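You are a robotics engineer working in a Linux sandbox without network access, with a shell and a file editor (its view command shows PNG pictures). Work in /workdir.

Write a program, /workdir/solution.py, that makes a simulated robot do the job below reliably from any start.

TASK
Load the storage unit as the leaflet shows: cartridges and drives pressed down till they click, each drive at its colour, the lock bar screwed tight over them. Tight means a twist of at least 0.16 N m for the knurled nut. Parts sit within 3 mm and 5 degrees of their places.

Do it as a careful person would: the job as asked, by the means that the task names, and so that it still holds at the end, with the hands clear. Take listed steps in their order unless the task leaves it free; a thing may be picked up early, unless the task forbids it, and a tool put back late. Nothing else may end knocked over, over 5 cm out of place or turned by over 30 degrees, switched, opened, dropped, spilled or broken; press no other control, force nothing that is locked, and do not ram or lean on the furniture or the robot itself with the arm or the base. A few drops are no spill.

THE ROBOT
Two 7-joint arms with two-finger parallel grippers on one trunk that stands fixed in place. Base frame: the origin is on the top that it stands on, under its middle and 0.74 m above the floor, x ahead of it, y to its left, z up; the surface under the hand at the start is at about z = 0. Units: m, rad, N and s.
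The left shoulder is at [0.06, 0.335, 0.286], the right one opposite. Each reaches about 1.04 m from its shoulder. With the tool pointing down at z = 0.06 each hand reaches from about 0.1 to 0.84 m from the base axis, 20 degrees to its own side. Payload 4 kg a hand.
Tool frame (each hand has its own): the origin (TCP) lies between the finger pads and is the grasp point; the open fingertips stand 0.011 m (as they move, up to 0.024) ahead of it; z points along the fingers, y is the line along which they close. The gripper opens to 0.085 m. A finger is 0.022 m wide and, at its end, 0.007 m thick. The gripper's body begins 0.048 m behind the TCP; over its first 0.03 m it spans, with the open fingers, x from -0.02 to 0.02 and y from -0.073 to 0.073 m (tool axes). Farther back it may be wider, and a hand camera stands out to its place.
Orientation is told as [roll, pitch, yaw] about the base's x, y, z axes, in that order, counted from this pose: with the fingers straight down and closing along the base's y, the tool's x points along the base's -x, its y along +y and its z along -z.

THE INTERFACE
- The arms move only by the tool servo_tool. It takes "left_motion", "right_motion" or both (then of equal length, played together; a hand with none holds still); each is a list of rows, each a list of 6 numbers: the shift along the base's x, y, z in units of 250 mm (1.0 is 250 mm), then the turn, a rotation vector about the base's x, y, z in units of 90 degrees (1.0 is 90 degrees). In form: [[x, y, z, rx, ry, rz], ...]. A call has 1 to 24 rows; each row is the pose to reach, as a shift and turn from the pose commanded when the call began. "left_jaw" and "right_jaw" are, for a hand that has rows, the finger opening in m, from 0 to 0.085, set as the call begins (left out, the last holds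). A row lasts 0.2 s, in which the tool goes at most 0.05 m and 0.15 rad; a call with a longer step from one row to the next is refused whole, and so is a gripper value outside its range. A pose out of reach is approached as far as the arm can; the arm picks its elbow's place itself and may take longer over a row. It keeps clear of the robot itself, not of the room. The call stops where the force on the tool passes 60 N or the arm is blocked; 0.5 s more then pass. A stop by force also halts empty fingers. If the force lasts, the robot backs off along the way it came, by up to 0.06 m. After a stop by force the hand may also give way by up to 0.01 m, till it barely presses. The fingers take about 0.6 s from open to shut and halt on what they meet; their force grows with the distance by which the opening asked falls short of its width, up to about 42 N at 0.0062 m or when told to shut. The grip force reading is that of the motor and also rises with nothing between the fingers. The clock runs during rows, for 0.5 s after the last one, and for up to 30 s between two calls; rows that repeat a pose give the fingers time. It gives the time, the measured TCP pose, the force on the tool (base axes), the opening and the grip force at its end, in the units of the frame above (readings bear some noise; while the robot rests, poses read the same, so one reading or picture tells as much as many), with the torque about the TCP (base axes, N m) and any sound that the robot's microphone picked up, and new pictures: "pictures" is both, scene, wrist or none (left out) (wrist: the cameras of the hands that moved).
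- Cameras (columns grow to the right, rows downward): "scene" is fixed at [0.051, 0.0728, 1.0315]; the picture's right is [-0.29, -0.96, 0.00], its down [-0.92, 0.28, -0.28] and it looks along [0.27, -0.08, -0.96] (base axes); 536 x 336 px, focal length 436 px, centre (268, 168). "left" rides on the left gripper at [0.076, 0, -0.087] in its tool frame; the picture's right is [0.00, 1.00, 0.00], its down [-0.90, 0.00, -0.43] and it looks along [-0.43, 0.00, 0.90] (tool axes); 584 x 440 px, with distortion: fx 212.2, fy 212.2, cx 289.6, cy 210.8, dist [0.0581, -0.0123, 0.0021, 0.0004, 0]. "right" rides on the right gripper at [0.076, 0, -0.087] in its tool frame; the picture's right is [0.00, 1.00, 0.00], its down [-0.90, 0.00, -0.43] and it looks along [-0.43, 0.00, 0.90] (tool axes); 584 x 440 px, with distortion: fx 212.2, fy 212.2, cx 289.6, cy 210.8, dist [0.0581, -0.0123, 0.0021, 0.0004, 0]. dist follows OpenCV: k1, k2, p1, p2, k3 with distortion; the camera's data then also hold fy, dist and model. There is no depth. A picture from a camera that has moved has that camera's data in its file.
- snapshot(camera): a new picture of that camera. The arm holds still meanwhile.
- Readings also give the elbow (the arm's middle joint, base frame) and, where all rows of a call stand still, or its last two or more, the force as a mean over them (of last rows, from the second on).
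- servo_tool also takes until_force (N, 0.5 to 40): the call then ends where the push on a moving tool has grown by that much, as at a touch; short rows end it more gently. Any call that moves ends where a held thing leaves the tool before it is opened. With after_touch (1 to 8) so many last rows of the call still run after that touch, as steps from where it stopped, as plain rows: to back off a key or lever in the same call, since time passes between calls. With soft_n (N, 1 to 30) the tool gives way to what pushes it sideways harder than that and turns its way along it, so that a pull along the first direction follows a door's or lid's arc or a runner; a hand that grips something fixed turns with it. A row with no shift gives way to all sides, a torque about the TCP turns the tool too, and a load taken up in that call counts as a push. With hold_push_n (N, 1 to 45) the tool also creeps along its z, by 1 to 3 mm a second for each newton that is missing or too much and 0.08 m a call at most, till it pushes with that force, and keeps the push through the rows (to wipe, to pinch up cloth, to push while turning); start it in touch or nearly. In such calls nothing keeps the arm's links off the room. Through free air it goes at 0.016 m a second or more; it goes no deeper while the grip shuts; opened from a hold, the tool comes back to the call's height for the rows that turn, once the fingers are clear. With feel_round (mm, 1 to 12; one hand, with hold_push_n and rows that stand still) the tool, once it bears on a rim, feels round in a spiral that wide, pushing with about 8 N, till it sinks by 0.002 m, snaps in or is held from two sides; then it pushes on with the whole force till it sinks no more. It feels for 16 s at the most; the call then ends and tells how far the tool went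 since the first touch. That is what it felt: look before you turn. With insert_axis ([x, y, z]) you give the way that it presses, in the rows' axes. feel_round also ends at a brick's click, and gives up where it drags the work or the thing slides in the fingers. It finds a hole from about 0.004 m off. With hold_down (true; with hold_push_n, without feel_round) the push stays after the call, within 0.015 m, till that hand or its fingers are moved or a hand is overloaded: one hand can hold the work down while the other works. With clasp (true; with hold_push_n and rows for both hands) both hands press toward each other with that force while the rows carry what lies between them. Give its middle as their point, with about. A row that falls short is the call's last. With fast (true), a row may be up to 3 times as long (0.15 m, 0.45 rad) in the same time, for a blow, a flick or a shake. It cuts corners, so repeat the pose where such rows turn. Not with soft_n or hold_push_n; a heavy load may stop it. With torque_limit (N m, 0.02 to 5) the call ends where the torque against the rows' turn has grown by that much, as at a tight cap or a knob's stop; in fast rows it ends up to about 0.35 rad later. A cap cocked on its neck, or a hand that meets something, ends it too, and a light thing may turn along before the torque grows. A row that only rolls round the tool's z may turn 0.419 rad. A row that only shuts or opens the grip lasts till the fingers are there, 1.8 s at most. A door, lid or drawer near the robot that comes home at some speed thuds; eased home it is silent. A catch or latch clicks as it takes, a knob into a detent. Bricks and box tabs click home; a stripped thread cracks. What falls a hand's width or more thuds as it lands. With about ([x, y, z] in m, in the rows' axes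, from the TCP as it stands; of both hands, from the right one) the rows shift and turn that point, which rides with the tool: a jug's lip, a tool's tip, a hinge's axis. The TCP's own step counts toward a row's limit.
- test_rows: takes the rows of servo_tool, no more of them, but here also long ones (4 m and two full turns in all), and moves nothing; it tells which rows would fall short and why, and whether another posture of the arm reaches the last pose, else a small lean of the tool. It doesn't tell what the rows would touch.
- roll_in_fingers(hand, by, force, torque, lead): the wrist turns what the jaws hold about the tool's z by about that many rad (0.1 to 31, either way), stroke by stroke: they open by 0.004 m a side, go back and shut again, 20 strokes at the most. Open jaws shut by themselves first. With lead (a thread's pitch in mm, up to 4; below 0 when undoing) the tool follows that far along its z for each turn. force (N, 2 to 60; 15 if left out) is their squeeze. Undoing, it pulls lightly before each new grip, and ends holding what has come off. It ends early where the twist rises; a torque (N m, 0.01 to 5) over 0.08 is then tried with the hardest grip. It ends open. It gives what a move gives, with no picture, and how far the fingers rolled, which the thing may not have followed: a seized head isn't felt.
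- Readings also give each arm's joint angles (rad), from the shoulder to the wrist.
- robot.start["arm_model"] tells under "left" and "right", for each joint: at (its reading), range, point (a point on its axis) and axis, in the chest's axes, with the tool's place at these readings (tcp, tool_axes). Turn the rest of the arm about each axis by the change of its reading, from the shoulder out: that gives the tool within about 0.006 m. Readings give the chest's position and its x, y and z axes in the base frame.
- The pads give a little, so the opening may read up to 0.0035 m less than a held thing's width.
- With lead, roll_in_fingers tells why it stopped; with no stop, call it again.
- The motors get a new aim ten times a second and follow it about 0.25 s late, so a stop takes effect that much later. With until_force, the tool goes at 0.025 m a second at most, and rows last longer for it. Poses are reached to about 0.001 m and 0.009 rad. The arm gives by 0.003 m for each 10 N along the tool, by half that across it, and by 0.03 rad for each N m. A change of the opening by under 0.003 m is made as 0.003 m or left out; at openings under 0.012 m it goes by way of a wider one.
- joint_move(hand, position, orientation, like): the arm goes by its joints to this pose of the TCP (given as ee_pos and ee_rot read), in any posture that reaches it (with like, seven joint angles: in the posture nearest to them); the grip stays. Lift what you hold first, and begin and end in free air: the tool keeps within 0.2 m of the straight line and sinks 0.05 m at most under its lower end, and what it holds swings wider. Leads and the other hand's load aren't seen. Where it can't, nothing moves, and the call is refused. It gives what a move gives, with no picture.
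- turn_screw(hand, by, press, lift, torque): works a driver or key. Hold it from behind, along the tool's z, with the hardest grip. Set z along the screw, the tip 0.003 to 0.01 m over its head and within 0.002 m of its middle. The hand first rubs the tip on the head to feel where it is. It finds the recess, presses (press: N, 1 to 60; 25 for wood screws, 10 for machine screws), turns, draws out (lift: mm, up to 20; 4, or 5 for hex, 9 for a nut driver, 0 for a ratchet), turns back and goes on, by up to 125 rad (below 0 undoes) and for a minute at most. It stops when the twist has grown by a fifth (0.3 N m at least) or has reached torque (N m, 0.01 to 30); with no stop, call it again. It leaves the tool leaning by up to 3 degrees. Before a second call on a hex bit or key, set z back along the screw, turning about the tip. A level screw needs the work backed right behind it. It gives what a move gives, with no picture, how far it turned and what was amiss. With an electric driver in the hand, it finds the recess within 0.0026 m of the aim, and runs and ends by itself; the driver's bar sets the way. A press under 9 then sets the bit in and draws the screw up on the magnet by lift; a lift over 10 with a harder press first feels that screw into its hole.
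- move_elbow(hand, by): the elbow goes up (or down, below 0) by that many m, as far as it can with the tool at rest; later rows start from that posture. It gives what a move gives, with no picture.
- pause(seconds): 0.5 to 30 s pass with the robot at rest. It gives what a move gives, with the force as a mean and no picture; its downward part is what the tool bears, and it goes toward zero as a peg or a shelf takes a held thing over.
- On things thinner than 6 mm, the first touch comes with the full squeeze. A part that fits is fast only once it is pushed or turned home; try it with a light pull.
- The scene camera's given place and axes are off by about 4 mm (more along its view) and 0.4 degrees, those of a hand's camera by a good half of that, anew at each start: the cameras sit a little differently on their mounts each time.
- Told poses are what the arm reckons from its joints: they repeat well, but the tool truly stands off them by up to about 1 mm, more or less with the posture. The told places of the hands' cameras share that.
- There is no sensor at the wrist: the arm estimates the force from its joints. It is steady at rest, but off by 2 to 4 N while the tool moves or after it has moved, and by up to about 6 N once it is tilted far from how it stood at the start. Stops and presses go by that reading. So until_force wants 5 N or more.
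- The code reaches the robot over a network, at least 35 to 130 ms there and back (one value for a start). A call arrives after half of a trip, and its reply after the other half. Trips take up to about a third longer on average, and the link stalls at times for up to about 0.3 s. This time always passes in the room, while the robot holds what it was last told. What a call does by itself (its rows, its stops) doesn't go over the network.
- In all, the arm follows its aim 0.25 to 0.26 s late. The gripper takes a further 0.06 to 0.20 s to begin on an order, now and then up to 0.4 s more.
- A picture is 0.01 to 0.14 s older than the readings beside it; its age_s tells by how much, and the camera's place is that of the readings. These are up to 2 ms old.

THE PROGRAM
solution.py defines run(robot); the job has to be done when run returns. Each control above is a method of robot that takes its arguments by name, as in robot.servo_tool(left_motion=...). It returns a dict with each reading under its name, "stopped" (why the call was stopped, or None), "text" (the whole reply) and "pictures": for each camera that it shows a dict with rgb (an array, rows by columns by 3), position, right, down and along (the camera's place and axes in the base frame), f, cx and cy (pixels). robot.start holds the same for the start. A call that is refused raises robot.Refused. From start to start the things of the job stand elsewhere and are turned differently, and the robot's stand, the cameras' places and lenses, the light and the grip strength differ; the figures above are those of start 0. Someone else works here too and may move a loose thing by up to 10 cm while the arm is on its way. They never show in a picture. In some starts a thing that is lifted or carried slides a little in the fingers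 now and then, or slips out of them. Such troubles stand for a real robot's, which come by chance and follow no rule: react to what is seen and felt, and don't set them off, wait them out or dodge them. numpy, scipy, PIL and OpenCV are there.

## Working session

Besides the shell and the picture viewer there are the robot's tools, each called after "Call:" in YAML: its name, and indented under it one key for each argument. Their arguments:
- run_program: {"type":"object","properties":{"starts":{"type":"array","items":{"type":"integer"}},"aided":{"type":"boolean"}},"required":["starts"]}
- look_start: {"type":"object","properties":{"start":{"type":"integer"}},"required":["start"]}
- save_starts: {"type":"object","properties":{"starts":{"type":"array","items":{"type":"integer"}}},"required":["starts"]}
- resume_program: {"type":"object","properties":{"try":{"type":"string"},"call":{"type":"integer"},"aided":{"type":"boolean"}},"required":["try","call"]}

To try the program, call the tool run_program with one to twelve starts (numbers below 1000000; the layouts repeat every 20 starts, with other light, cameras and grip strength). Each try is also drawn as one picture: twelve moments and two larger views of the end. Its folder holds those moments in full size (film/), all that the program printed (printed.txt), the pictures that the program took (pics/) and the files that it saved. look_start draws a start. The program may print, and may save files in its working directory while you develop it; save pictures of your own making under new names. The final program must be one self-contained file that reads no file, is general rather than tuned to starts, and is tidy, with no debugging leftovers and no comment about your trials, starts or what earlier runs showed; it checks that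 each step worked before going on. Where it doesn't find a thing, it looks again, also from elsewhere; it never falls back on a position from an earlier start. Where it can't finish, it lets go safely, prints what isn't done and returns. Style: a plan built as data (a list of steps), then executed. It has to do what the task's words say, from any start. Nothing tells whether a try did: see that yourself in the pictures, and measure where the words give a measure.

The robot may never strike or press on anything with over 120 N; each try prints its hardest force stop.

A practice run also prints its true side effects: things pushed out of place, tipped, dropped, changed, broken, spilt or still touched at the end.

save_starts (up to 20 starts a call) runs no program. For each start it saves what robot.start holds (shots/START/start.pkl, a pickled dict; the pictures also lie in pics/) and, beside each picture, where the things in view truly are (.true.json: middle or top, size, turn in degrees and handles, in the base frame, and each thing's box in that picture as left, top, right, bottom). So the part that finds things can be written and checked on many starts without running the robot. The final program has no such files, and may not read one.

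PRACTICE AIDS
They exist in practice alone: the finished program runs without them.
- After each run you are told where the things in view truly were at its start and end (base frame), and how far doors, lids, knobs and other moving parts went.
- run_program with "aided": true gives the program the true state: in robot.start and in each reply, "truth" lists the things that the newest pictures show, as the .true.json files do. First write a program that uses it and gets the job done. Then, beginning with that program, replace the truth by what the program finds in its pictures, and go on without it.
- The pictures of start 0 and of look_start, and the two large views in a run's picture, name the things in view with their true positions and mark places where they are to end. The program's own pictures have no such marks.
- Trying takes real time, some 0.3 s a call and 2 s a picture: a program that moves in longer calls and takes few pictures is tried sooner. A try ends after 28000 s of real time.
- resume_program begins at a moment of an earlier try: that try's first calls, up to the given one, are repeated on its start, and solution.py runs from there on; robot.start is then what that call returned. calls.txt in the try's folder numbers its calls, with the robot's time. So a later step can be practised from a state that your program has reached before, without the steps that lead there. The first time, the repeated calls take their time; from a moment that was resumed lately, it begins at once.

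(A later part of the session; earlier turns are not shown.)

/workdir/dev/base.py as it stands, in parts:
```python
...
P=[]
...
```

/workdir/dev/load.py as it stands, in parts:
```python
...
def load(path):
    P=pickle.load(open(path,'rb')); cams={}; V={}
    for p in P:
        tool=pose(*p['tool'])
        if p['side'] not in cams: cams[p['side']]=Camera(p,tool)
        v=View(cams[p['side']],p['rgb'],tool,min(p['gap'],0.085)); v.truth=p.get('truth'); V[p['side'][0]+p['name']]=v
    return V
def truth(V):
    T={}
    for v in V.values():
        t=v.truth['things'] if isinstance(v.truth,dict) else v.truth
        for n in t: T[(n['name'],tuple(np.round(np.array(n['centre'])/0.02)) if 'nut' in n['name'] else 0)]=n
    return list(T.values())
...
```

```bash
cd /workdir && cat src/a_head.py src/b_shapes.py
```

```text
"""Loads the storage unit: two cartridges, four drives, the lock bar and its two nuts.

Every thing is a small model made of boxes and cylinders. The hand cameras find a thing
by its colours and then fit its edges to the picture; grips and set-down places are
chosen by their clearance in that model and by the arm's reach.
Units are metres and radians, except where a name or a comment says mm or degrees.
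"""
import itertools
import warnings

import cv2
import numpy as np
from scipy.spatial.transform import Rotation

MM = 1e-3
EX, EY, EZ = np.eye(3)
DOWN = np.diag([-1.0, 1.0, -1.0])


class Trouble(Exception):
    """An attempt at a step has failed; the step may be tried again."""


# ---------------------------------------------------------------- poses

def pose(position=(0, 0, 0), axes=np.eye(3)):
    T = np.eye(4)
    T[:3, :3], T[:3, 3] = axes, position
    return T


def turn(axis, degrees):
    return Rotation.from_rotvec(unit(axis) * np.radians(degrees)).as_matrix()


def unit(v):
    return v / (np.linalg.norm(v, axis=-1, keepdims=True) + 1e-12)


def inverse(T):
    return pose(-T[:3, :3].T @ T[:3, 3], T[:3, :3].T)


def apply(T, points):
    return np.asarray(points) @ T[:3, :3].T + T[:3, 3]


def shifted(T, by):
    return pose(T[:3, 3] + by, T[:3, :3])


def twisted(T, twist, about):
    """T shifted by twist[:3] and turned by the rotation vector twist[3:] about a point."""
    R = Rotation.from_rotvec(twist[3:]).as_matrix()
    return pose(about + twist[:3] + R @ (T[:3, 3] - about), R @ T[:3, :3])


def rotation_between(A, B):
    return Rotation.from_matrix(B[:3, :3] @ A[:3, :3].T).as_rotvec()


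def apart(A, B):
    """Distance (m) and angle (degrees) between two poses."""
    return np.linalg.norm(A[:3, 3] - B[:3, 3]), np.degrees(np.linalg.norm(rotation_between(A, B)))


def swing(a, b):
    """The least rotation that takes the unit vector a to b."""
    axis = np.cross(a, b)
    return turn(axis, np.degrees(np.arctan2(np.linalg.norm(axis), a @ b)))


def angle(a, b):
    return np.degrees(np.arccos(np.clip(a @ b, -1, 1)))


def heading(T):
    return np.degrees(np.arctan2(T[1, 0], T[0, 0]))


def tool_down(position, yaw):
    return pose(position, turn(EZ, yaw) @ DOWN)


# ---------------------------------------------------------------- models of the things

COLOURS = ("plain", "board", "dark", "grey", "white", "orange", "red", "yellow", "green", "blue")


class Shape:
    """Solids with sampled edges and faces. The builders take mm."""

    def __init__(self, rests=(), flips=()):
        self.rests = rests              # orientations in which the thing can lie
        self.flips = [np.eye(4), *flips]  # poses that it is symmetric under
        self.round = False
        self.solids = []                # (low corner, high corner, colour)
        self.cylinders = []             # (foot, top, radius, solid)
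        self.edges = np.zeros((0, 13))  # point, tangent, normals of its two faces, solid
        self.skin = np.zeros((0, 8))    # point, normal, area, colour

    def block(self, low, high, colour="plain"):
        """A box that only hides things and stands in the way."""
        low, high = np.minimum(low, high) * MM, np.maximum(low, high) * MM
        self.solids.append((low, high, colour))
        corners = np.array([s[:2] for s in self.solids]).reshape(-1, 3)
        self.low, self.high = corners.min(0), corners.max(0)
        self.middle = (self.low + self.high) / 2
        return self

    def box(self, low, high, colour, step=8, trim=2, weight=1.0):
        self.block(low, high, colour)
        ends, axes = np.array([low, high], float), np.eye(3)
        for i, j, k in ((0, 1, 2), (1, 2, 0), (2, 0, 1)):
            for a, b in itertools.product((0, 1), repeat=2):
                line = ends.copy()
                line[:, j], line[:, k] = ends[a, j], ends[b, k]
                self.line(*line, (2 * a - 1) * axes[j], (2 * b - 1) * axes[k], trim)
            size = ends[1] - ends[0]
            counts = np.maximum(2, np.round(size / step)).astype(int)
            u, v = np.meshgrid(*[ends[0, m] + (np.arange(counts[m]) + 0.5) * size[m] / counts[m] for m in (j, k)])
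            for a in (0, 1):
                points = ends[a, i] * axes[i] + np.outer(u, axes[j]) + np.outer(v, axes[k])
                self.cover(points, (2 * a - 1) * axes[i], weight * size[j] * size[k] / u.size, colour)
        return self

    def cylinder(self, centre, radius, foot, top, colour):
        x, y = centre
        self.block((x - radius, y - radius, foot), (x + radius, y + radius, top), colour)
        self.cylinders.append((np.array([x, y, foot]) * MM, np.array([x, y, top]) * MM, radius * MM, len(self.solids) - 1))
        out = spokes(12)
        for z, normal in ((foot, -EZ), (top, EZ)):
            self.ring((x, y, z), radius, normal, rim=True)
            for r in (0.5 * radius, 0.85 * radius):
                self.cover(np.array([x, y, z]) + r * out, normal, np.pi * radius ** 2 / 24, colour)
            level = z - normal[2] * (top - foot) / 4
            self.cover(np.array([x, y, level]) + radius * out, out, np.pi * radius * (top - foot) / 12, colour)
        return self

    def line(self, a, b, normal, other, trim=1.5):
        a, b = np.asarray(a, float), np.asarray(b, float)
        length = np.linalg.norm(b - a)
        along = np.linspace(trim, length - trim, max(3, int(length / 2.5)))
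        self._edge(a + np.outer(along, unit(b - a)), unit(b - a), normal, other)

    def ring(self, centre, radius, normal, rim=False):
        out = spokes(int(np.clip(4 * radius, 12, 40))) @ swing(EZ, np.abs(normal)).T
        self._edge(np.asarray(centre) + radius * out, np.cross(normal, out), normal, out if rim else normal)
        return self

    def _edge(self, points, tangent, normal, other):
        columns = [np.broadcast_to(v, points.shape) for v in (points * MM, tangent, normal, other)]
        self.edges = np.vstack([self.edges, np.c_[np.hstack(columns), np.full(len(points), len(self.solids) - 1)]])

    def cover(self, points, normal, area, colour):
        rest = np.tile([area * MM * MM, COLOURS.index(colour)], (len(points), 1))
        self.skin = np.vstack([self.skin, np.hstack([points * MM, np.broadcast_to(normal, points.shape), rest])])

    def corners(self):
        return np.array([c for low, high, _ in self.solids for c in itertools.product(*zip(low, high))])

    def hull(self):
        """Points all over the surface, for clearance checks."""
        return np.vstack([self.skin[:, :3], self.edges[::2, :3]])

    def like(self, T, wanted):
        """Of the poses that put the thing where T does, the one turned most like `wanted`."""
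        T = min((T @ flip for flip in self.flips), key=lambda F: -np.trace(F[:3, :3].T @ wanted[:3, :3])
                if not self.round else -F[:3, 2] @ wanted[:3, 2])
        return pose(T[:3, 3], swing(wanted[:3, 2], T[:3, 2]) @ wanted[:3, :3]) if self.round else T


def spokes(count):
    t = np.arange(count) * 2 * np.pi / count
    return np.c_[np.cos(t), np.sin(t), 0 * t]


HALF_TURN = pose(axes=turn(EZ, 180))


def overturned(height):
    return pose((0, 0, height * MM), turn(EY, 180))


def plug_shape(body, handle, colour, handle_colour):
    """A cartridge or drive: x across its width, z from its foot up to its handle."""
    shape = Shape(rests=(np.eye(3), turn(EX, 90), turn(EY, 90)), flips=[HALF_TURN])
    (w, t, h), (hw, ht, hh) = body, handle
    shape.box((-w / 2, -t / 2, 0), (w / 2, t / 2, h), colour)
    skin = shape.skin
    under = (np.abs(skin[:, :2]) < np.array([hw, ht]) / 2 * MM).all(1) & (skin[:, 5] > 0)
    shape.skin = skin[~under]
    shape.body, shape.handle = np.array(body) * MM, np.array(handle) * MM
    shape.box((-hw / 2, -ht / 2, h), (hw / 2, ht / 2, h + hh), handle_colour, step=6, weight=3)
    shape.skin = shape.skin[(shape.skin[:, 5] >= 0) | (shape.skin[:, 2] < h * MM / 2)]
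    return shape


def repaint(shape, chosen, colour):
    """Gives another colour to a patch of both broad faces; `chosen` takes x and z in mm."""
    skin = shape.skin
    skin[(np.abs(skin[:, 4]) > 0.5) & chosen(skin[:, 0] / MM, skin[:, 2] / MM), 7] = COLOURS.index(colour)
    return shape


def fan_shape():
    shape = plug_shape((61.6, 25.8, 89.6), (33.4, 11.8, 14.2), "grey", "orange")
    return repaint(shape, lambda x, z: np.hypot(x, z - 54) < 25, "plain")


def drive_shape(colour):
    shape = plug_shape((73.8, 15, 100), (44, 12.8, 15.6), colour, colour)
    return repaint(shape, lambda x, z: (np.abs(x) < 33) & (z > 4) & (z < 96), "plain")


POSTS = (60, -60)           # along the case's y, mm
BOARD_TOP, CASE_TOP, SEAT, SHOULDER, STUD_TOP = 6 * MM, 86 * MM, 16 * MM, 133 * MM, 150 * MM
BAR_HEIGHT, NUT_HEIGHT, THREAD_PITCH = 10 * MM, 14 * MM, 0.8
DRIVES = ("green", "red", "blue", "yellow")
DRIVE_BAYS = (36, 12, -12, -36)
CARTRIDGE_BAYS = {"fan": 92, "power": -92}


def bar_shape():
    shape = Shape(rests=(np.eye(3), turn(EY, 90)), flips=[HALF_TURN, overturned(10), overturned(10) @ HALF_TURN])
    shape.box((-11, -72, 0), (11, 72, 10), "white", step=6, trim=3)
    for y in POSTS:
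        shape.ring((0, y, 10), 2.6, EZ).ring((0, y, 0), 2.6, -EZ)
    return shape


def nut_shape():
    shape = Shape(rests=(np.eye(3), turn(EX, 90)), flips=[overturned(14)])
    shape.round = True
    return shape.cylinder((0, 0), 11.8, 0, 14, "dark").ring((0, 0, 14), 2.5, EZ).ring((0, 0, 0), 2.5, -EZ)


def case_shape():
    """The origin is on the table under the case's middle; its labelled front faces -x."""
    shape = Shape(rests=(np.eye(3),))
    shape.box((-52, -116, 6), (52, 116, 86), "dark", step=16, trim=7)
    shape.edges = shape.edges[shape.edges[:, 2] > 85 * MM]
    bays = [(y, 74.7, 15.7) for y in DRIVE_BAYS] + [(92, 62.7, 26.6), (-92, 56.7, 32.6)]
    for (y, length, width), inward in itertools.product(bays, (EX, -EX, EY, -EY)):
        half = np.array([length, width, 0]) / 2
        middle, along = np.array([0, y, 84.5]) - inward * half, np.abs(np.cross(inward, EZ)) * half
        # A bay has a sunken rim; seen from beyond it, the lip above that rim is the edge.
        sight, lip = unit(1.5 * inward + 0.85 * EZ), middle - 0.85 * inward + 1.5 * EZ
        shape.line(middle - along, middle + along, sight, sight)
        shape.line(lip - along, lip + along, -sight, -sight)
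    for y in POSTS:
        shape.block((-6, y - 6, 86), (6, y + 6, 133), "white").block((-3, y - 3, 133), (3, y + 3, 150), "white")
    return shape


def board_shape():
    """The job board with its nests and bar rests, in the frame of the case that stands on it."""
    shape = Shape().block((-160, -420, -1), (160, 420, 6), "board")
    nests = [(35, -180, 62, 26), (35, -270, 56, 32)] + [(0, y, 74, 15) for y in (164, 216, 268, 320)]
    for (x, y, length, width), s in itertools.product(nests, (1, -1)):
        a, b = length / 2 + 1.2, width / 2 + 1.2
        shape.block((x + s * a, y - b - 6.5, 6), (x + s * (a + 6.5), y + b + 6.5, 15), "dark")
        shape.block((x - a, y + s * b, 6), (x + a, y + s * (b + 6.5), 15), "dark")
    for y in (-258, -182):
        shape.block((-93, y - 6, 6), (-57, y + 6, 15), "dark")
    return shape


def leaflet_shape():
    """The leaning sheet, with some room for its sideways place, from its foot on the table."""
    return Shape().block((0, -255, 0), (150, 255, 300))


def trunk_shape():
    """The camera mast and the two arm bases."""
    shape = Shape().block((-50, -50, 0), (50, 50, 70), "dark").block((-60, -22, 0), (62, 22, 125), "dark")
    for y in (335, -335):
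        shape.block((10, y - 55, 0), (110, y + 55, 340))
    return shape


LEAFLET_ON_BOARD = pose((174 * MM, 0, 0), turn(EY, 27))
SHAPES = {"case": case_shape(), "board": board_shape(), "leaflet": leaflet_shape(), "trunk": trunk_shape(),
          "table": Shape().block((-300, -900, -50), (900, 900, 0)),
          "fan": fan_shape(), "power": plug_shape((55.6, 31.8, 89.6), (33.4, 11.8, 14.2), "white", "dark"),
          "bar": bar_shape(), "nut 1": nut_shape(), "nut 2": nut_shape(),
          **{colour: drive_shape(colour) for colour in DRIVES}}
FULL_OPENING = 0.085


def fingertip(opening):
    """How far the fingertips stand ahead of the TCP; the linkage swings them out as they shut."""
    return np.sqrt(0.0571 ** 2 - (opening / 2 - 0.005) ** 2) - 0.0327


def gripper_shape(opening, build="block"):
    """Fingers, linkage, palm, wrist and camera in the tool's frame."""
    shape, y, tip = Shape(), opening / 2 / MM, fingertip(opening) / MM
    knuckle, elbow = y + 32, max(y + 32, 63 + 0.13 * y)
    parts = [((-19, -42, -98), (19, 42, -49), 14), ((-38, -38, -135), (38, 38, -98), 20),
             ((-47, -47, -350), (47, 47, -135), 30)]
    for s in (1, -1):
        parts += [((-11, s * y, tip - 38), (11, s * (y + 7), tip), 5),
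                  ((-8, s * (y + 7), tip - 44), (8, s * (y + 13.5), tip - 6), 8),
                  ((-18, s * y, tip - 46), (18, s * (y + 14), tip - 36), 8),
                  ((-19, s * min(y, 22), -85), (19, s * (y + 14), tip - 46), 12),
                  ((-14, s * y, tip - 60), (14, s * (0.7 * knuckle + 0.3 * elbow), tip - 43), 8),
                  ((-15, s * 22, tip - 75), (15, s * (0.3 * knuckle + 0.7 * elbow), tip - 60), 10),
                  ((-15, s * 22, tip - 104), (15, s * elbow, tip - 75), 12)]
    if build == "block":
        for low, high, _ in parts:
            shape.block(low, high)
        return shape
    points = []
    for low, high, step in parts + [((38, -24, -125), (94, 24, -80), 14)]:
        lines = [np.linspace(a, b, int(np.ceil(abs(b - a) / step)) + 1) for a, b in zip(low, high)]
        grid = np.stack(np.meshgrid(*lines), -1).reshape(-1, 3)
        points.append(grid[(np.isclose(grid, low) | np.isclose(grid, high)).any(1)])
    return np.vstack(points) * MM


def ray_depth(origin, rays, low, high):
    """How far rays go till they enter a box; infinite where they miss it."""
    with np.errstate(divide="ignore", invalid="ignore"):
        a, b = (low - origin) / rays, (high - origin) / rays
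    near, far = np.minimum(a, b).max(-1), np.maximum(a, b).min(-1)
    return np.where(np.maximum(near, 0) < far, np.maximum(near, 0), np.inf)


def clearance(points, things):
    """The least distance from the points to any of the things, below 0 inside one."""
    least = 1.0
    for shape, T in things:
        local = apply(inverse(T), points)
        local = local[((local > shape.low - 0.02) & (local < shape.high + 0.02)).all(1)]
        for low, high, _ in shape.solids if len(local) else ():
            d = np.maximum(low - local, local - high)
            least = min(least, (np.linalg.norm(np.maximum(d, 0), axis=1) + np.minimum(d.max(1), 0)).min())
    return least


def floor_under(points, things):
    """The height of the highest surface under each point."""
    tops = np.zeros(len(points))
    above = np.c_[points[:, :2], np.full(len(points), 0.2)]
    for shape, T in things:
        origins, down = apply(inverse(T), above), -T[2, :3] + 1e-9
        for low, high, _ in shape.solids:
            tops = np.maximum(tops, 0.2 - ray_depth(origins, down, low, high))
    return tops
```

```bash
cd /workdir && cat src/c_vision.py; cat dev/load.py tmp/t1.py; cat dev/base.py; cat solution.py
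```

```text
# ---------------------------------------------------------------- vision

class Camera:
    """A hand camera: its lens, and its place on the tool, which is measured on the case."""

    def __init__(self, picture, tool):
        told = pose(picture["position"], np.c_[picture["right"], picture["down"], picture["along"]])
        self.mount = inverse(tool) @ told
        self.mount[:3, :3] = Rotation.from_matrix(self.mount[:3, :3]).as_matrix()
        self.focal = np.array([picture["f"], picture.get("fy", picture["f"])])
        self.centre = np.array([picture["cx"], picture["cy"]]) - 0.5
        self.dist = np.array(picture.get("dist", np.zeros(5)), float)
        self.size = np.array(picture["rgb"].shape[1::-1])
        grid = np.stack(np.meshgrid(*[np.arange(0, n - 1, 2) + 0.5 for n in self.size]), -1)
        flat = cv2.undistortPoints(((grid - self.centre) / self.focal).reshape(-1, 1, 2), np.eye(3), self.dist)
        self.rays = unit(np.c_[flat[:, 0], np.ones(len(flat))]).reshape(*grid.shape[:2], 3)

    def project(self, points):
        depth = np.maximum(points[..., 2], 1e-3)
        x, y = np.clip(points[..., 0] / depth, -2, 2), np.clip(points[..., 1] / depth, -2, 2)
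        k1, k2, p1, p2, k3 = self.dist.tolist()
        r2 = x * x + y * y
        gain = 1 + r2 * (k1 + r2 * (k2 + r2 * k3))
        bent = np.stack([x * gain + 2 * p1 * x * y + p2 * (r2 + 2 * x * x),
                         y * gain + p1 * (r2 + 2 * y * y) + 2 * p2 * x * y], -1)
        return bent * self.focal + self.centre


def ramp(x, zero, one):
    return np.clip((x - zero) / (one - zero), 0, 1)


def memberships(rgb, board):
    """How well each pixel fits each of COLOURS (0 to 1), judged against the board's own colour."""
    r, g, b = np.moveaxis(np.log((rgb + 8) / (board + 8)), -1, 0)
    light, blue, red = (r + g + b) / 3, b - (r + g) / 2, r - g
    neutral = ramp(blue, 0.04, 0.13) * ramp(blue, 0.7, 0.5) * ramp(np.abs(red), 0.3, 0.2)
    clipped = ramp(rgb.min(-1), 235, 250)
    found = {"dark": ramp(light, -0.35, -0.6) * ramp(np.abs(red), 0.4, 0.25) * ramp(np.abs(blue - 0.3), 0.5, 0.3),
             "grey": neutral * ramp(light, -1.0, -0.7) * ramp(light, 0.4, 0.25),
             "white": np.maximum(ramp(blue, 0.02, 0.1) * ramp(blue, 0.45, 0.35) * ramp(light, -0.45, -0.15), clipped),
             "orange": ramp(red, 0.2, 0.35) * ramp(g - b, 0.2, 0.4),
             "red": ramp(red, 0.35, 0.6) * ramp(g - b, 0.3, 0.1),
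             "yellow": ramp(blue, -0.25, -0.5) * ramp(np.abs(red), 0.35, 0.25),
             "green": ramp(red, -0.2, -0.4) * ramp(b - g, 0.2, 0.05) * ramp(light, -1.6, -1.2),
             "blue": ramp(red, -0.15, -0.3) * ramp(b - g, 0.3, 0.45)}
    return np.stack([found.get(colour, np.full(light.shape, 0.5)) for colour in COLOURS])


class View:
    """A picture together with the pose of the hand that took it."""

    def __init__(self, camera, rgb, tool, opening):
        self.camera, self.tool, self.opening = camera, tool, opening
        self.rgb = np.asarray(rgb, np.float32)
        self.hand = (gripper_shape(opening), tool)

    @property
    def eye(self):
        return self.tool @ self.camera.mount

    def project(self, points):
        return self.camera.project(apply(inverse(self.eye), points))

    def sample(self, pixels):
        pixels = pixels.astype(np.float32)
        return cv2.remap(self.rgb, pixels[..., 0], pixels[..., 1], cv2.INTER_CUBIC, borderMode=cv2.BORDER_REPLICATE)

    def expected(self, things):
        """Distance and colour of the known things behind each pixel, at half size."""
        rays = self.camera.rays.reshape(-1, 3) @ self.eye[:3, :3].T
        depth, colour = np.full(len(rays), 9.0), np.zeros(len(rays), int)
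        for shape, T in things + [self.hand]:
            origin, local = apply(inverse(T), self.eye[:3, 3]), rays @ T[:3, :3]
            hit = np.flatnonzero(ray_depth(origin, local, shape.low, shape.high) < depth)
            for low, high, name in shape.solids:
                d = ray_depth(origin, local[hit], low - MM, high + MM)
                nearer = d < depth[hit]
                depth[hit[nearer]], colour[hit[nearer]] = d[nearer], COLOURS.index(name)
        size = self.camera.rays.shape[:2]
        return depth.reshape(size), colour.reshape(size)

    def colours(self, things):
        """Per colour a map of what speaks for (+1) or against (-1) a new thing of it, and the depth."""
        depth, behind = self.expected(things)
        small = cv2.resize(self.rgb, depth.shape[::-1], interpolation=cv2.INTER_AREA)
        on_board = behind == COLOURS.index("board")
        self.board = np.median(small[on_board if on_board.sum() > 200 else depth > 0.15], axis=0)
        maps = 2 * memberships(small, self.board) - 1
        for i, name in enumerate(COLOURS):
            alike = (behind == i) if name not in ("grey", "white") else ~on_board
            alike = cv2.dilate(alike.astype(np.uint8), np.ones((3, 3), np.uint8)) > 0
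            maps[i][alike] = np.minimum(maps[i][alike], 0)
            maps[i] = cv2.GaussianBlur(maps[i], (0, 0), 0.7)
        return maps.astype(np.float32), depth

    def edge_points(self, shape, T, things):
        """The points and tangents of the edges that this picture should show."""
        eye = apply(inverse(T), self.eye[:3, 3])
        edges = shape.edges
        sight = unit(eye - edges[:, :3])
        facing = np.sort([(edges[:, 6:9] * sight).sum(1), (edges[:, 9:12] * sight).sum(1)], axis=0)
        edges = edges[(facing[1] > 0.04) & ((facing[0] < 0) | (facing[0] > 0.1))]
        for foot, top, radius, solid in shape.cylinders:
            towards = (eye - foot) * (1, 1, 0)
            if np.linalg.norm(towards) > 1.5 * radius:
                for s in (1, -1):
                    out = turn(EZ, s * np.degrees(np.arccos(radius / np.linalg.norm(towards)))) @ unit(towards)
                    line = np.linspace(foot, top, 7)[1:-1] + radius * out
                    edges = np.vstack([edges, np.c_[line, np.tile([*EZ, *out, *out, solid], (5, 1))]])
        seen = np.ones(len(edges), bool)
        for i, (low, high, _) in enumerate(shape.solids):
            seen &= (edges[:, 12] == i) | (ray_depth(edges[:, :3], eye - edges[:, :3], low + MM / 4, high - MM / 4) > 1)
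        points, tangents = apply(T, edges[seen, :3]), edges[seen, 3:6] @ T[:3, :3].T
        pixels = self.project(points)
        seen = ((pixels > 6) & (pixels < self.camera.size - 6)).all(1)
        clear = points + 3 * MM * unit(self.eye[:3, 3] - points)
        for other, at in things + [self.hand]:
            start, eye = apply(inverse(at), clear), apply(inverse(at), self.eye[:3, 3])
            if (ray_depth(start, eye - start, other.low - MM, other.high + MM) < 1).any():
                for low, high, _ in other.solids:
                    seen &= ray_depth(start, eye - start, low - MM / 2, high + MM / 2) > 1
        return points[seen], tangents[seen]

    def edge_offsets(self, points, tangents, reach):
        """For each edge point: its normal in the picture, the way to the edge along it, and its contrast."""
        pixels = self.project(points)
        along = unit(self.project(points + MM * tangents) - pixels)
        normals = along[:, ::-1] * (-1, 1)
        steps = np.arange(-reach - 1, reach + 1.01, 0.25)
        line = pixels[:, None] + steps[:, None] * normals[:, None]
        profile = sum(self.sample(line + k * along[:, None]) for k in (-1, 0, 1)) / 3
        slope, steps = np.linalg.norm(profile[:, 4:] - profile[:, :-4], axis=2), steps[3:-3]
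        before, here, after = slope[:, :-2], slope[:, 1:-1], slope[:, 2:]
        peaks = (here >= before) & (here > after)
        best = (peaks * np.sqrt(here) * np.exp(-0.5 * (steps / (0.7 * reach)) ** 2)).argmax(1)
        before, here, after, peak = (v[np.arange(len(points)), best] for v in (before, here, after, peaks))
        offsets = steps[best] + np.clip(0.125 * (before - after) / (before - 2 * here + after - 1e-6), -0.2, 0.2)
        return normals, offsets, here * peak


FREE = np.array([8 * MM] * 3 + [0.15] * 3)
RESTING = np.array([8 * MM, 8 * MM, 1e-5, 1e-5, 1e-5, 0.15])


def fit(views, shape, T, things, slack, axes=np.eye(3), reaches=(4, 3, 2, 1.5, 1.5), calibrate=False):
    """Moves a pose till the thing's edges lie on the pictures' edges.

    `slack` is how far it may be off along and about `axes`. With `calibrate` the camera's
    place on the tool is fitted too. Gives the pose and the share of edges that were found.
    """
    frame = np.kron(np.eye(2), axes)
    stiffness = np.diag(1 / np.r_[slack, [4 * MM] * 3, [0.01] * 3 if calibrate else [1.0] * 3] ** 2)
    moved, support = np.zeros(12), 0.0
    for reach in reaches:
        rows, offsets, contrasts, about = [], [], [], apply(T, shape.middle)
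        for view in views:
            points, tangents = view.edge_points(shape, T, things)
            if len(points):
                normals, offset, contrast = view.edge_offsets(points, tangents, reach)
                pixels = view.project(points)
                pull = np.stack([((view.project(points + 1e-5 * e) - pixels) * normals).sum(1) / 1e-5
                                 for e in np.eye(3)], 1)
                on_thing = np.c_[pull, np.cross(points - about, pull)] @ frame
                on_eye = -np.c_[pull, np.cross(points - view.eye[:3, 3], pull)] @ np.kron(np.eye(2), view.tool[:3, :3])
                rows.append(np.c_[on_thing, on_eye * calibrate])
                offsets.append(offset)
                contrasts.append(contrast)
        if sum(map(len, rows)) < 15:
            return T, 0.0
        rows, offsets, contrasts = np.vstack(rows), np.concatenate(offsets), np.concatenate(contrasts)
        trust, step = ramp(contrasts, 5, 25), np.zeros(12)
        for _ in range(4):
            weights = trust / (1 + ((offsets - rows @ step) / (0.3 * reach)) ** 2)
            step = np.linalg.solve(rows.T * weights @ rows + stiffness, rows.T * weights @ offsets - stiffness @ moved)
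        moved += step
        T = twisted(T, frame @ step[:6], about)
        if calibrate:
            camera = views[0].camera
            camera.mount = twisted(camera.mount, step[6:], camera.mount[:3, 3])
        support = np.mean((contrasts > 8) & (np.abs(offsets - rows @ step) < 0.9))
    return T, support


class Colouring:
    """Scores poses of a thing by how much of its colours they cover in some pictures."""

    def __init__(self, views, shape, things):
        self.shape = shape
        self.seen = [(view, *view.colours(things)) for view in views]
        self.skin = shape.skin[shape.skin[:, 7] > 0].astype(np.float32)

    def __call__(self, poses):
        skin, total = self.skin, np.zeros(len(poses))
        for view, maps, depth in self.seen:
            for i in range(0, len(poses), 2000):
                local = (inverse(view.eye) @ poses[i:i + 2000]).astype(np.float32)
                axes = local[:, :3, :3].transpose(0, 2, 1)
                points = skin[:, :3] @ axes + local[:, None, :3, 3]
                distance = np.sqrt((points * points).sum(-1))
                facing = np.maximum(0, -(points * (skin[:, 3:6] @ axes)).sum(-1) / distance)
                u, v = np.moveaxis(np.floor((view.camera.project(points) + 0.5) / 2).astype(int), -1, 0)
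                inside = (u >= 0) & (v >= 0) & (u < depth.shape[1]) & (v < depth.shape[0]) & (points[..., 2] > 0.02)
                u, v = u * inside, v * inside
                shown = inside & (distance < depth[v, u] + 6 * MM)
                total[i:i + 2000] += (maps[skin[:, 7].astype(int), v, u] * facing * shown) @ skin[:, 6]
        return total / (skin[:, 6].sum() / 4 * len(self.seen))

    def likely(self, spots, count):
        """Those of the spots around which the pictures show most of the thing's colours."""
        total = np.zeros(len(spots))
        for view, maps, depth in self.seen:
            areas = np.bincount(self.skin[:, 7].astype(int), self.skin[:, 6], len(COLOURS))
            blur = np.ptp(self.shape.corners(), axis=0).mean() * 100
            both = cv2.GaussianBlur(np.tensordot(areas > 0, np.maximum(maps, 0), 1), (0, 0), blur)
            u, v = (view.project(spots).T / 2).astype(int)
            inside = (u >= 0) & (v >= 0) & (u < depth.shape[1]) & (v < depth.shape[0])
            total += both[v * inside, u * inside] * inside
        return spots[np.argsort(-total)[:count]]

    def climb(self, T, slack, rng, rounds=7, count=250):
        """A random search around a pose, in ever smaller steps."""
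        for scale in 0.7 ** np.arange(rounds):
            twists = rng.normal(size=(count, 6)) * slack * scale * (rng.random((count, 6)) < 0.6)
            twists[0] = 0
            R = Rotation.from_rotvec(twists[:, 3:]).as_matrix() @ T[:3, :3]
            poses = np.tile(np.eye(4), (count, 1, 1))
            poses[:, :3, :3], poses[:, :3, 3] = R, apply(T, self.shape.middle) + twists[:, :3] - R @ self.shape.middle
            scores = self(poses)
            T = poses[scores.argmax()]
        return T, scores.max()


def lowest(shape, T):
    return apply(T, shape.hull())[:, 2].min()


def settled(shape, T, things):
    """The nearest pose that rests flat on what is under it, or None if T leans or hovers."""
    up = T[2, :3]
    axis = np.eye(3)[np.abs(up).argmax()] * np.sign(up[np.abs(up).argmax()])
    if shape.round and abs(up[2]) < 0.7:
        axis = unit(up * (1, 1, 0))
    if angle(up, axis) > (9 if shape.round else 4):
        return None
    middle = apply(T, shape.middle)
    R = swing(T[:3, :3] @ axis, EZ) @ T[:3, :3]
    T = pose(middle - R @ shape.middle, R)
    foot = lowest(shape, T)
    levels = np.unique(floor_under(apply(T, shape.hull()), things).round(4))
    level = levels[np.abs(levels - foot).argmin()]
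    return shifted(T, (level - foot) * EZ) if abs(level - foot) < 3 * MM else None


def refine(views, shape, T, things):
    """The edge fit of a loose thing: free at first, then flat on its support if it is near that."""
    T, support = fit(views, shape, T, things, FREE)
    flat = settled(shape, T, things)
    if flat is not None:
        flat, flat_support = fit(views, shape, flat, things, RESTING, reaches=(2, 1.5, 1.5))
        if flat_support > support - 0.08:
            return flat, flat_support
    return T, support


def search(views, shape, things, spots):
    """Looks for a loose thing above the given spots of floor. Gives (pose, colour score, edge support), best first."""
    colouring, rng = Colouring(views, shape, things), np.random.default_rng(0)
    batches = []
    for rest in shape.rests:
        height = -lowest(shape, pose(-rest @ shape.middle, rest))
        middles = colouring.likely(spots + height * EZ, 120)
        for yaw in np.arange(0, 360 if abs(rest[2, 2]) < 0.5 else 1 if shape.round else 180, 15):
            batch = np.tile(pose(axes=turn(EZ, yaw) @ rest), (len(middles), 1, 1))
            batch[:, :3, 3] = middles - batch[0, :3, :3] @ shape.middle
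            batches.append(batch)
    poses = np.concatenate(batches)
    starts, found = [], []
    for T in poses[np.argsort(-colouring(poses))[:600]]:
        if len(starts) < 5 and all(differ(shape, T, other, 0.02, 40) for other in starts):
            starts.append(T)
    for T in starts:
        flat, flat_score = colouring.climb(T, RESTING, rng)
        leaning, leaning_score = colouring.climb(flat, FREE * (0.7, 0.7, 0.7, 2, 2, 1), rng, rounds=9)
        for start in [flat] + [leaning] * int(leaning_score > flat_score + 0.01):
            T, support = refine(views, shape, start, things)
            found.append((T, colouring(T[None])[0], support))
    return sorted(found, key=lambda f: -(f[1] + f[2]))


def differ(shape, A, B, distance, degrees):
    A = shape.like(A, B)
    return np.linalg.norm(apply(A, shape.middle) - apply(B, shape.middle)) > distance or apart(A, B)[1] > degrees


def find_case(views):
    """The case as the large dark block with bays in its top. Gives its pose and edge support."""
    shape, rng = SHAPES["case"], np.random.default_rng(0)
    colouring = Colouring(views, shape, [(SHAPES["trunk"], np.eye(4))])
    grid = np.stack(np.meshgrid(np.arange(0.18, 0.56, 0.02), np.arange(-0.36, 0.3, 0.02), np.arange(-40, 41, 10)), -1)
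    poses = np.array([pose((x, y, 0), turn(EZ, yaw)) for x, y, yaw in grid.reshape(-1, 3)])
    T, _ = colouring.climb(poses[colouring(poses).argmax()], RESTING, rng)
    tries = [fit(views, shape, shifted(T, (x, y, 0)), [], RESTING, reaches=(5, 4, 3, 2, 2))
             for x, y in itertools.product((-8 * MM, 0, 8 * MM), (-12 * MM, -6 * MM, 0, 6 * MM, 12 * MM))]
    return max(tries, key=lambda t: t[1])


import pickle,glob,time,sys,os
for f in sorted(glob.glob('/workdir/src/[a-c]_*.py')): exec(compile(open(f).read(),f,'exec'))
np.set_printoptions(precision=3,suppress=True,linewidth=200)
def load(path):
    P=pickle.load(open(path,'rb')); cams={}; V={}
    for p in P:
        tool=pose(*p['tool'])
        if p['side'] not in cams: cams[p['side']]=Camera(p,tool)
        v=View(cams[p['side']],p['rgb'],tool,min(p['gap'],0.085)); v.truth=p.get('truth'); V[p['side'][0]+p['name']]=v
    return V
def truth(V):
    T={}
    for v in V.values():
        t=v.truth['things'] if isinstance(v.truth,dict) else v.truth
        for n in t: T[(n['name'],tuple(np.round(np.array(n['centre'])/0.02)) if 'nut' in n['name'] else 0)]=n
    return list(T.values())
def overlay(view,items,things=[],sc=2,gamma=0.8):
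    im=cv2.resize((255*(np.clip(view.rgb[...,::-1],0,255)/255.)**gamma).astype(np.uint8),None,fx=sc,fy=sc,interpolation=cv2.INTER_CUBIC)
    for shape,T in items:
        pts,_=view.edge_points(shape,T,[t for t in things if t[0] is not shape])
        for a in view.project(pts): cv2.circle(im,tuple(((a+0.5)*sc-0.5).round().astype(int).tolist()),1,(255,0,255),-1)
    return im[::-1,::-1]
exec(open('dev/load.py').read())
out={}
for s in (20,21,22,23,25,26,28,32,33,34,35,36):
    V=load(f'runs/008_start{s}/P.pkl'); tr=truth(V); c=np.array([t for t in tr if 'case' in t['name']][0]['centre'])
    t0=time.time(); line=f'{s}'
    for h,names in (('r','ADBC'),('l','ABC')):
        T,sup=find_case([V[h+'A']]); line+=f' | {h} first {((T[:3,3]-c)*1e3)[:2].round(1)} {sup:.2f}'
        vs=[V[h+n] for n in names]; m0=vs[0].camera.mount.copy()
        T,sup=fit(vs,SHAPES['case'],T,[],RESTING,reaches=(6,6,5,4,3,2,1.5,1.5),calibrate=True)
        m=vs[0].camera.mount
        line+=f' cal {((T[:3,3]-c)*1e3)[:2].round(2)} {heading(T):.2f} {sup:.2f} d{((m-m0)[:3,3]*1e3).round(1)}'
        out[s,h]=(m,T)
    print(line,f'{time.time()-t0:.1f}s')
pickle.dump(out,open('tmp/cal.pkl','wb'))
import numpy as np, cv2, pickle
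from scipy.spatial.transform import Rotation as Rot
DOWN = np.diag([-1.0, 1.0, -1.0])
def rpy(r=0, p=0, y=0):
    return Rot.from_euler('xyz', [r, p, y], degrees=True).as_matrix() @ DOWN
class Arm:
    def __init__(s, robot, side):
        s.robot, s.side = robot, side
        s.last = robot.start
        s.sync()
    def sync(s):
        s.p, s.R = s.pose()
    def pose(s):
        r = s.last
        return np.array(r[s.side+'_ee_pos']), Rot.from_euler('xyz', r[s.side+'_ee_rot']).as_matrix() @ DOWN
    def go(s, p=None, R=None, jaw=None, step=0.04, hold=0, **kw):
        p = s.p if p is None else np.array(p, float); R = s.R if R is None else R
        while True:
            d = p - s.p; w = Rot.from_matrix(R @ s.R.T).as_rotvec()
            n = max(1, int(np.ceil(max(np.linalg.norm(d)/step, np.linalg.norm(w)/0.13))))
            m = min(n, 24-hold)
            rows = [list(d*(i+1)/n/0.25) + list(w*(i+1)/n/(np.pi/2)) for i in range(m)]
            rows += [rows[-1]]*hold
            a = {s.side+'_motion': [[float(v) for v in r] for r in rows]}
            if jaw is not None: a[s.side+'_jaw'] = jaw
            s.last = s.robot.servo_tool(**a, **kw)
            if s.last['stopped']:
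                s.sync(); return s.last
            s.p = s.p + d*m/n; s.R = Rot.from_rotvec(w*m/n).as_matrix() @ s.R
            if m == n: return s.last
    def snap(s):
        return s.robot.snapshot(camera=s.side)['pictures'][s.side]
P=[]
SKIP=('elbow','joint angles','chest','joints allow')
def say(tag,a,r=None):
    r=r or a.last; o='left' if a.side=='right' else 'right'
    print('##',tag,' | '.join(l.replace(a.side+'_','') for l in r['text'].split('\n') if not l.startswith(o) and not any(k in l for k in SKIP)))
def shot(a,tag=''):
    pic=a.snap(); pic.update(side=a.side,gap=a.last[a.side+'_finger_gap'],tool=a.pose(),name=tag); P.append(pic)
    pickle.dump(P,open('P.pkl','wb'))
def jm(a,p,R,like=None):
    kw={} if like is None else {'like':like}
    a.last=a.robot.joint_move(hand=a.side,position=[float(v) for v in p],orientation=[float(v) for v in Rot.from_matrix(R@DOWN).as_euler('xyz')],**kw); a.sync()
import numpy as np, cv2, pickle
from scipy.spatial.transform import Rotation as Rot
DOWN = np.diag([-1.0, 1.0, -1.0])
def rpy(r=0, p=0, y=0):
    return Rot.from_euler('xyz', [r, p, y], degrees=True).as_matrix() @ DOWN
class Arm:
    def __init__(s, robot, side):
        s.robot, s.side = robot, side
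        s.last = robot.start
        s.sync()
    def sync(s):
        s.p, s.R = s.pose()
    def pose(s):
        r = s.last
        return np.array(r[s.side+'_ee_pos']), Rot.from_euler('xyz', r[s.side+'_ee_rot']).as_matrix() @ DOWN
    def go(s, p=None, R=None, jaw=None, step=0.04, hold=0, **kw):
        p = s.p if p is None else np.array(p, float); R = s.R if R is None else R
        while True:
            d = p - s.p; w = Rot.from_matrix(R @ s.R.T).as_rotvec()
            n = max(1, int(np.ceil(max(np.linalg.norm(d)/step, np.linalg.norm(w)/0.13))))
            m = min(n, 24-hold)
            rows = [list(d*(i+1)/n/0.25) + list(w*(i+1)/n/(np.pi/2)) for i in range(m)]
            rows += [rows[-1]]*hold
            a = {s.side+'_motion': [[float(v) for v in r] for r in rows]}
            if jaw is not None: a[s.side+'_jaw'] = jaw
            s.last = s.robot.servo_tool(**a, **kw)
            if s.last['stopped']:
                s.sync(); return s.last
            s.p = s.p + d*m/n; s.R = Rot.from_rotvec(w*m/n).as_matrix() @ s.R
            if m == n: return s.last
    def snap(s):
        return s.robot.snapshot(camera=s.side)['pictures'][s.side]
P=[]
SKIP=('elbow','joint angles','chest','joints allow')
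def say(tag,a,r=None):
    r=r or a.last; o='left' if a.side=='right' else 'right'
    print('##',tag,' | '.join(l.replace(a.side+'_','') for l in r['text'].split('\n') if not l.startswith(o) and not any(k in l for k in SKIP)))
def shot(a,tag=''):
    pic=a.snap(); pic.update(side=a.side,gap=a.last[a.side+'_finger_gap'],tool=a.pose(),name=tag); P.append(pic)
    pickle.dump(P,open('P.pkl','wb'))
def jm(a,p,R,like=None):
    kw={} if like is None else {'like':like}
    a.last=a.robot.joint_move(hand=a.side,position=[float(v) for v in p],orientation=[float(v) for v in Rot.from_matrix(R@DOWN).as_euler('xyz')],**kw); a.sync()
def run(robot):
    L, R = Arm(robot,'left'), Arm(robot,'right')
    t=robot.start['truth']; t=t['things'] if isinstance(t,dict) else t
    cx,cy,_=[n for n in t if 'case' in n['name']][0]['centre']
    def take(a,name,p,yaw):
        r=a.go(p,rpy(0,0,yaw),hold=1)
        if r['stopped'] or 'short' in r['text']: say(name,a)
        s=robot.snapshot(camera=a.side); pic=s['pictures'][a.side]
        pic.update(side=a.side,gap=r[a.side+'_finger_gap'],tool=a.pose(),name=name,truth=s['truth'],q=r[a.side+'_joint angles']); P.append(pic)
    L.go([0.36,0.40,0.34])
    take(R,'A',[cx+0.05,cy-0.03,0.31],0)
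    take(R,'D',[cx-0.04,cy,0.19],0)
    take(R,'B',[cx,cy-0.10,0.19],-90)
    take(R,'E',[cx+0.06,cy-0.30,0.22],-90)
    take(R,'C',[cx-0.06,cy,0.26],-179)
    R.go([0.36,-0.42,0.34],rpy(0,0,-90))
    take(L,'A',[cx+0.03,cy+0.16,0.30],0)
    take(L,'B',[cx,cy+0.10,0.19],90)
    take(L,'C',[cx-0.05,cy+0.06,0.22],179)
    take(L,'F',[0.2,cy+0.12,0.25],90)
    pickle.dump(P,open('P.pkl','wb'))
```

View /workdir/tmp/scenes0.png

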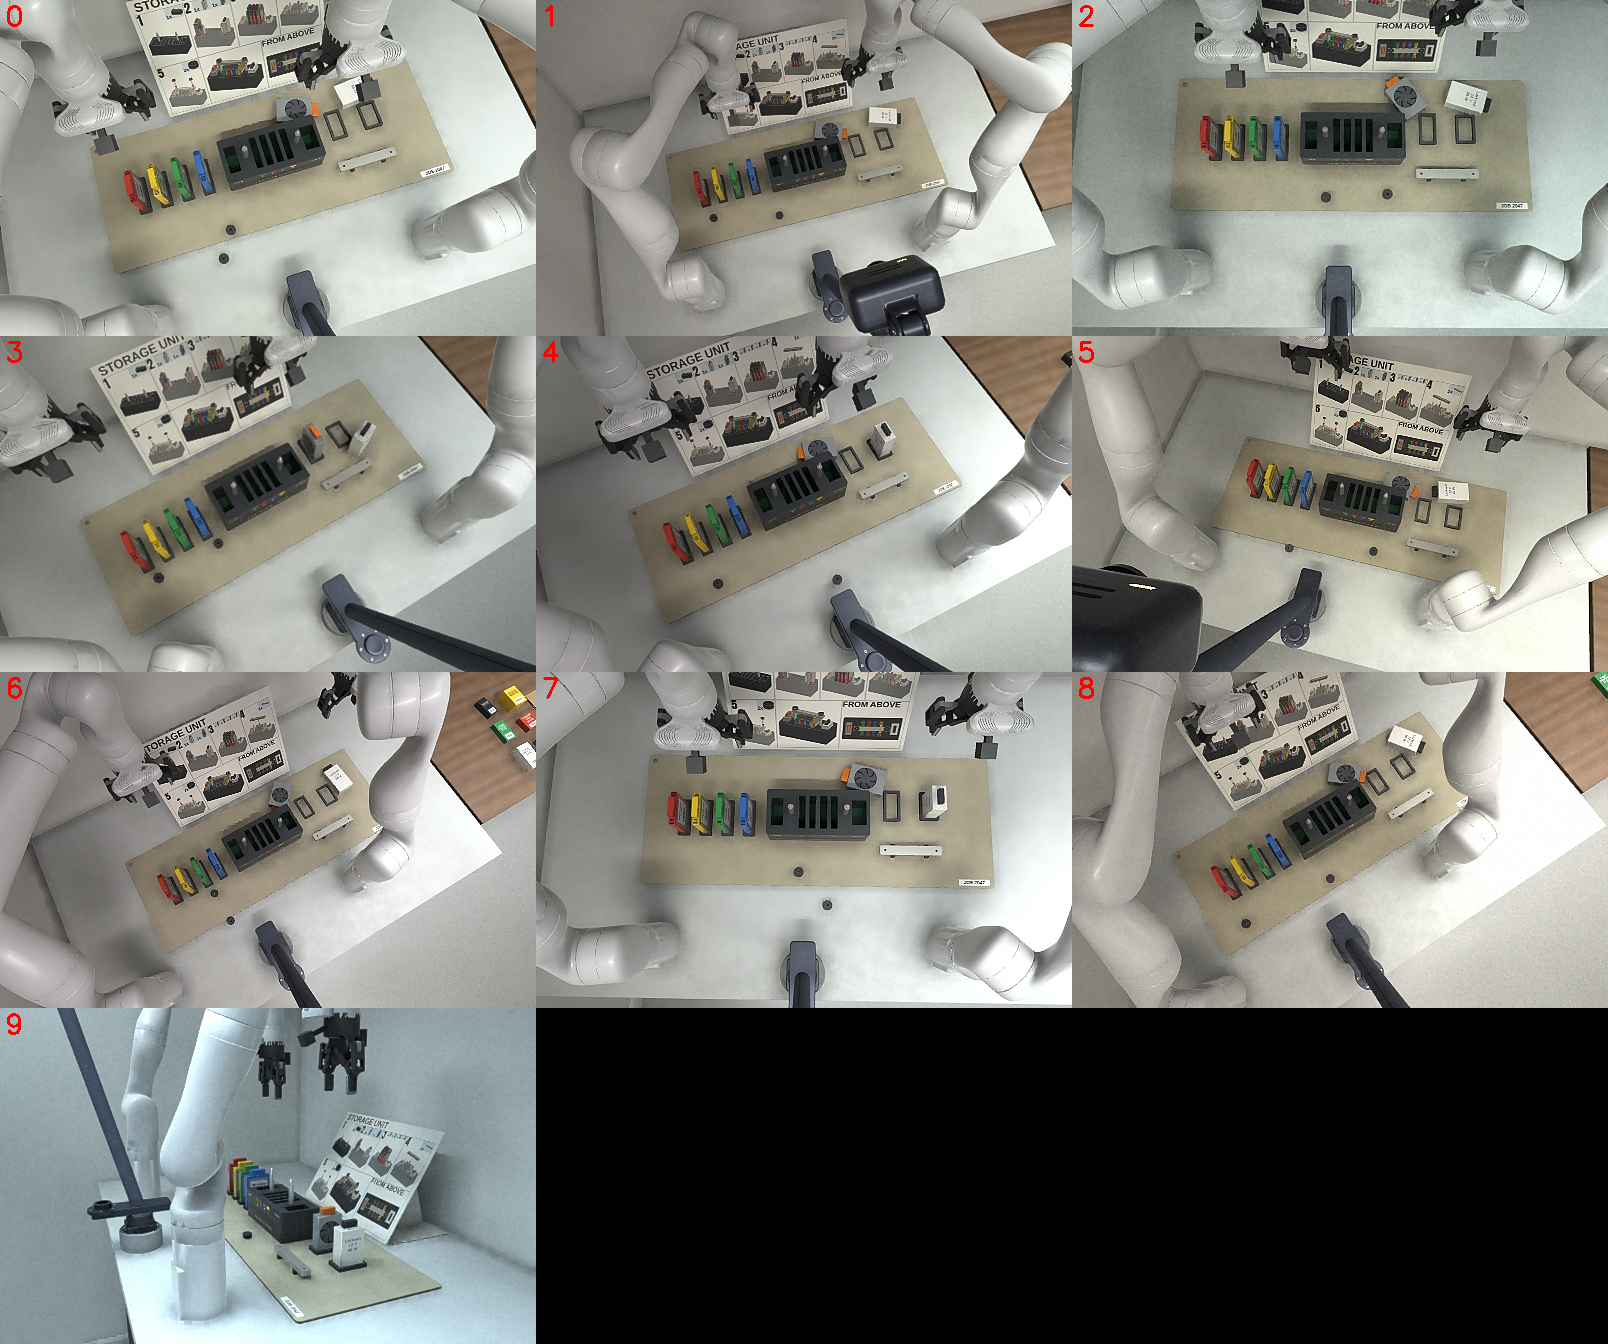

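```bash
cd /workdir && nproc && free -g && python3 -c "
exec(open('dev/load.py').read())
V=load('runs/008_start21/P.pkl')
ims=[np.clip(V[k].rgb[::-1,::-1,::-1],0,255).astype(np.uint8) for k in ('rA','rD','rB','rE','rC','lA','lB','lC','lF')]
cv2.imwrite('tmp/a.png',np.vstack([np.hstack(ims[i:i+3]) for i in (0,3,6)]))
for t in truth(V): print(t)
"
```

```text
2
               total        used        free      shared  buff/cache   available
Mem:               3           0           3           0           0           3
Swap:              0           0           0
{'name': 'lock bar', 'centre': [0.28, -0.25, 0.02], 'size': [0.144, 0.022, 0.01], 'yaw': -90.0, 'tilt': 0, 'foot_top_z': [0.015, 0.025]}
{'name': 'green drive caddy', 'centre': [0.355, 0.186, 0.064], 'size': [0.015, 0.074, 0.116], 'yaw': -90.0, 'tilt': 0, 'foot_top_z': [0.006, 0.122]}
{'name': 'red drive caddy', 'centre': [0.355, 0.29, 0.064], 'size': [0.015, 0.074, 0.116], 'yaw': -90.0, 'tilt': 0, 'foot_top_z': [0.006, 0.122]}
{'name': 'blue drive caddy', 'centre': [0.355, 0.134, 0.064], 'size': [0.015, 0.074, 0.116], 'yaw': -90.0, 'tilt': 0, 'foot_top_z': [0.006, 0.122]}
{'name': 'yellow drive caddy', 'centre': [0.355, 0.238, 0.064], 'size': [0.015, 0.074, 0.116], 'yaw': -90.0, 'tilt': 0, 'foot_top_z': [0.006, 0.122]}
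{'name': 'fan cartridge', 'centre': [0.452, -0.141, 0.019], 'size': [0.026, 0.062, 0.104], 'yaw': -85.0, 'tilt': 90, 'foot_top_z': [0.006, 0.032]}
{'name': 'power cartridge', 'centre': [0.458, -0.324, 0.022], 'size': [0.032, 0.056, 0.104], 'yaw': -81.0, 'tilt': 90, 'foot_top_z': [0.006, 0.038]}
{'name': 'knurled nut', 'centre': [0.269, 0.276, 0.013], 'size': [0.024, 0.024, 0.014], 'yaw': -107.0, 'tilt': 0, 'foot_top_z': [0.006, 0.02]}
{'name': 'knurled nut', 'centre': [0.227, 0.083, 0.013], 'size': [0.024, 0.024, 0.014], 'yaw': -36.0, 'tilt': 0, 'foot_top_z': [0.006, 0.02]}
{'name': 'storage case', 'centre': [0.355, -0.03, 0.078], 'size': [0.232, 0.104, 0.144], 'yaw': -90.0, 'tilt': 0, 'foot_top_z': [0.006, 0.15]}
{'name': 'beige job board', 'centre': [0.355, -0.03, 0.008], 'size': [0.84, 0.32, 0.015], 'yaw': -90.0, 'tilt': 0, 'foot_top_z': [0.0, 0.015]}
{'name': 'storage unit leaflet', 'centre': [0.63, -0.03, 0.133], 'size': [0.42, 0.193, 0.265], 'yaw': -90.0, 'tilt': 0, 'foot_top_z': [0.0, 0.265]}
```

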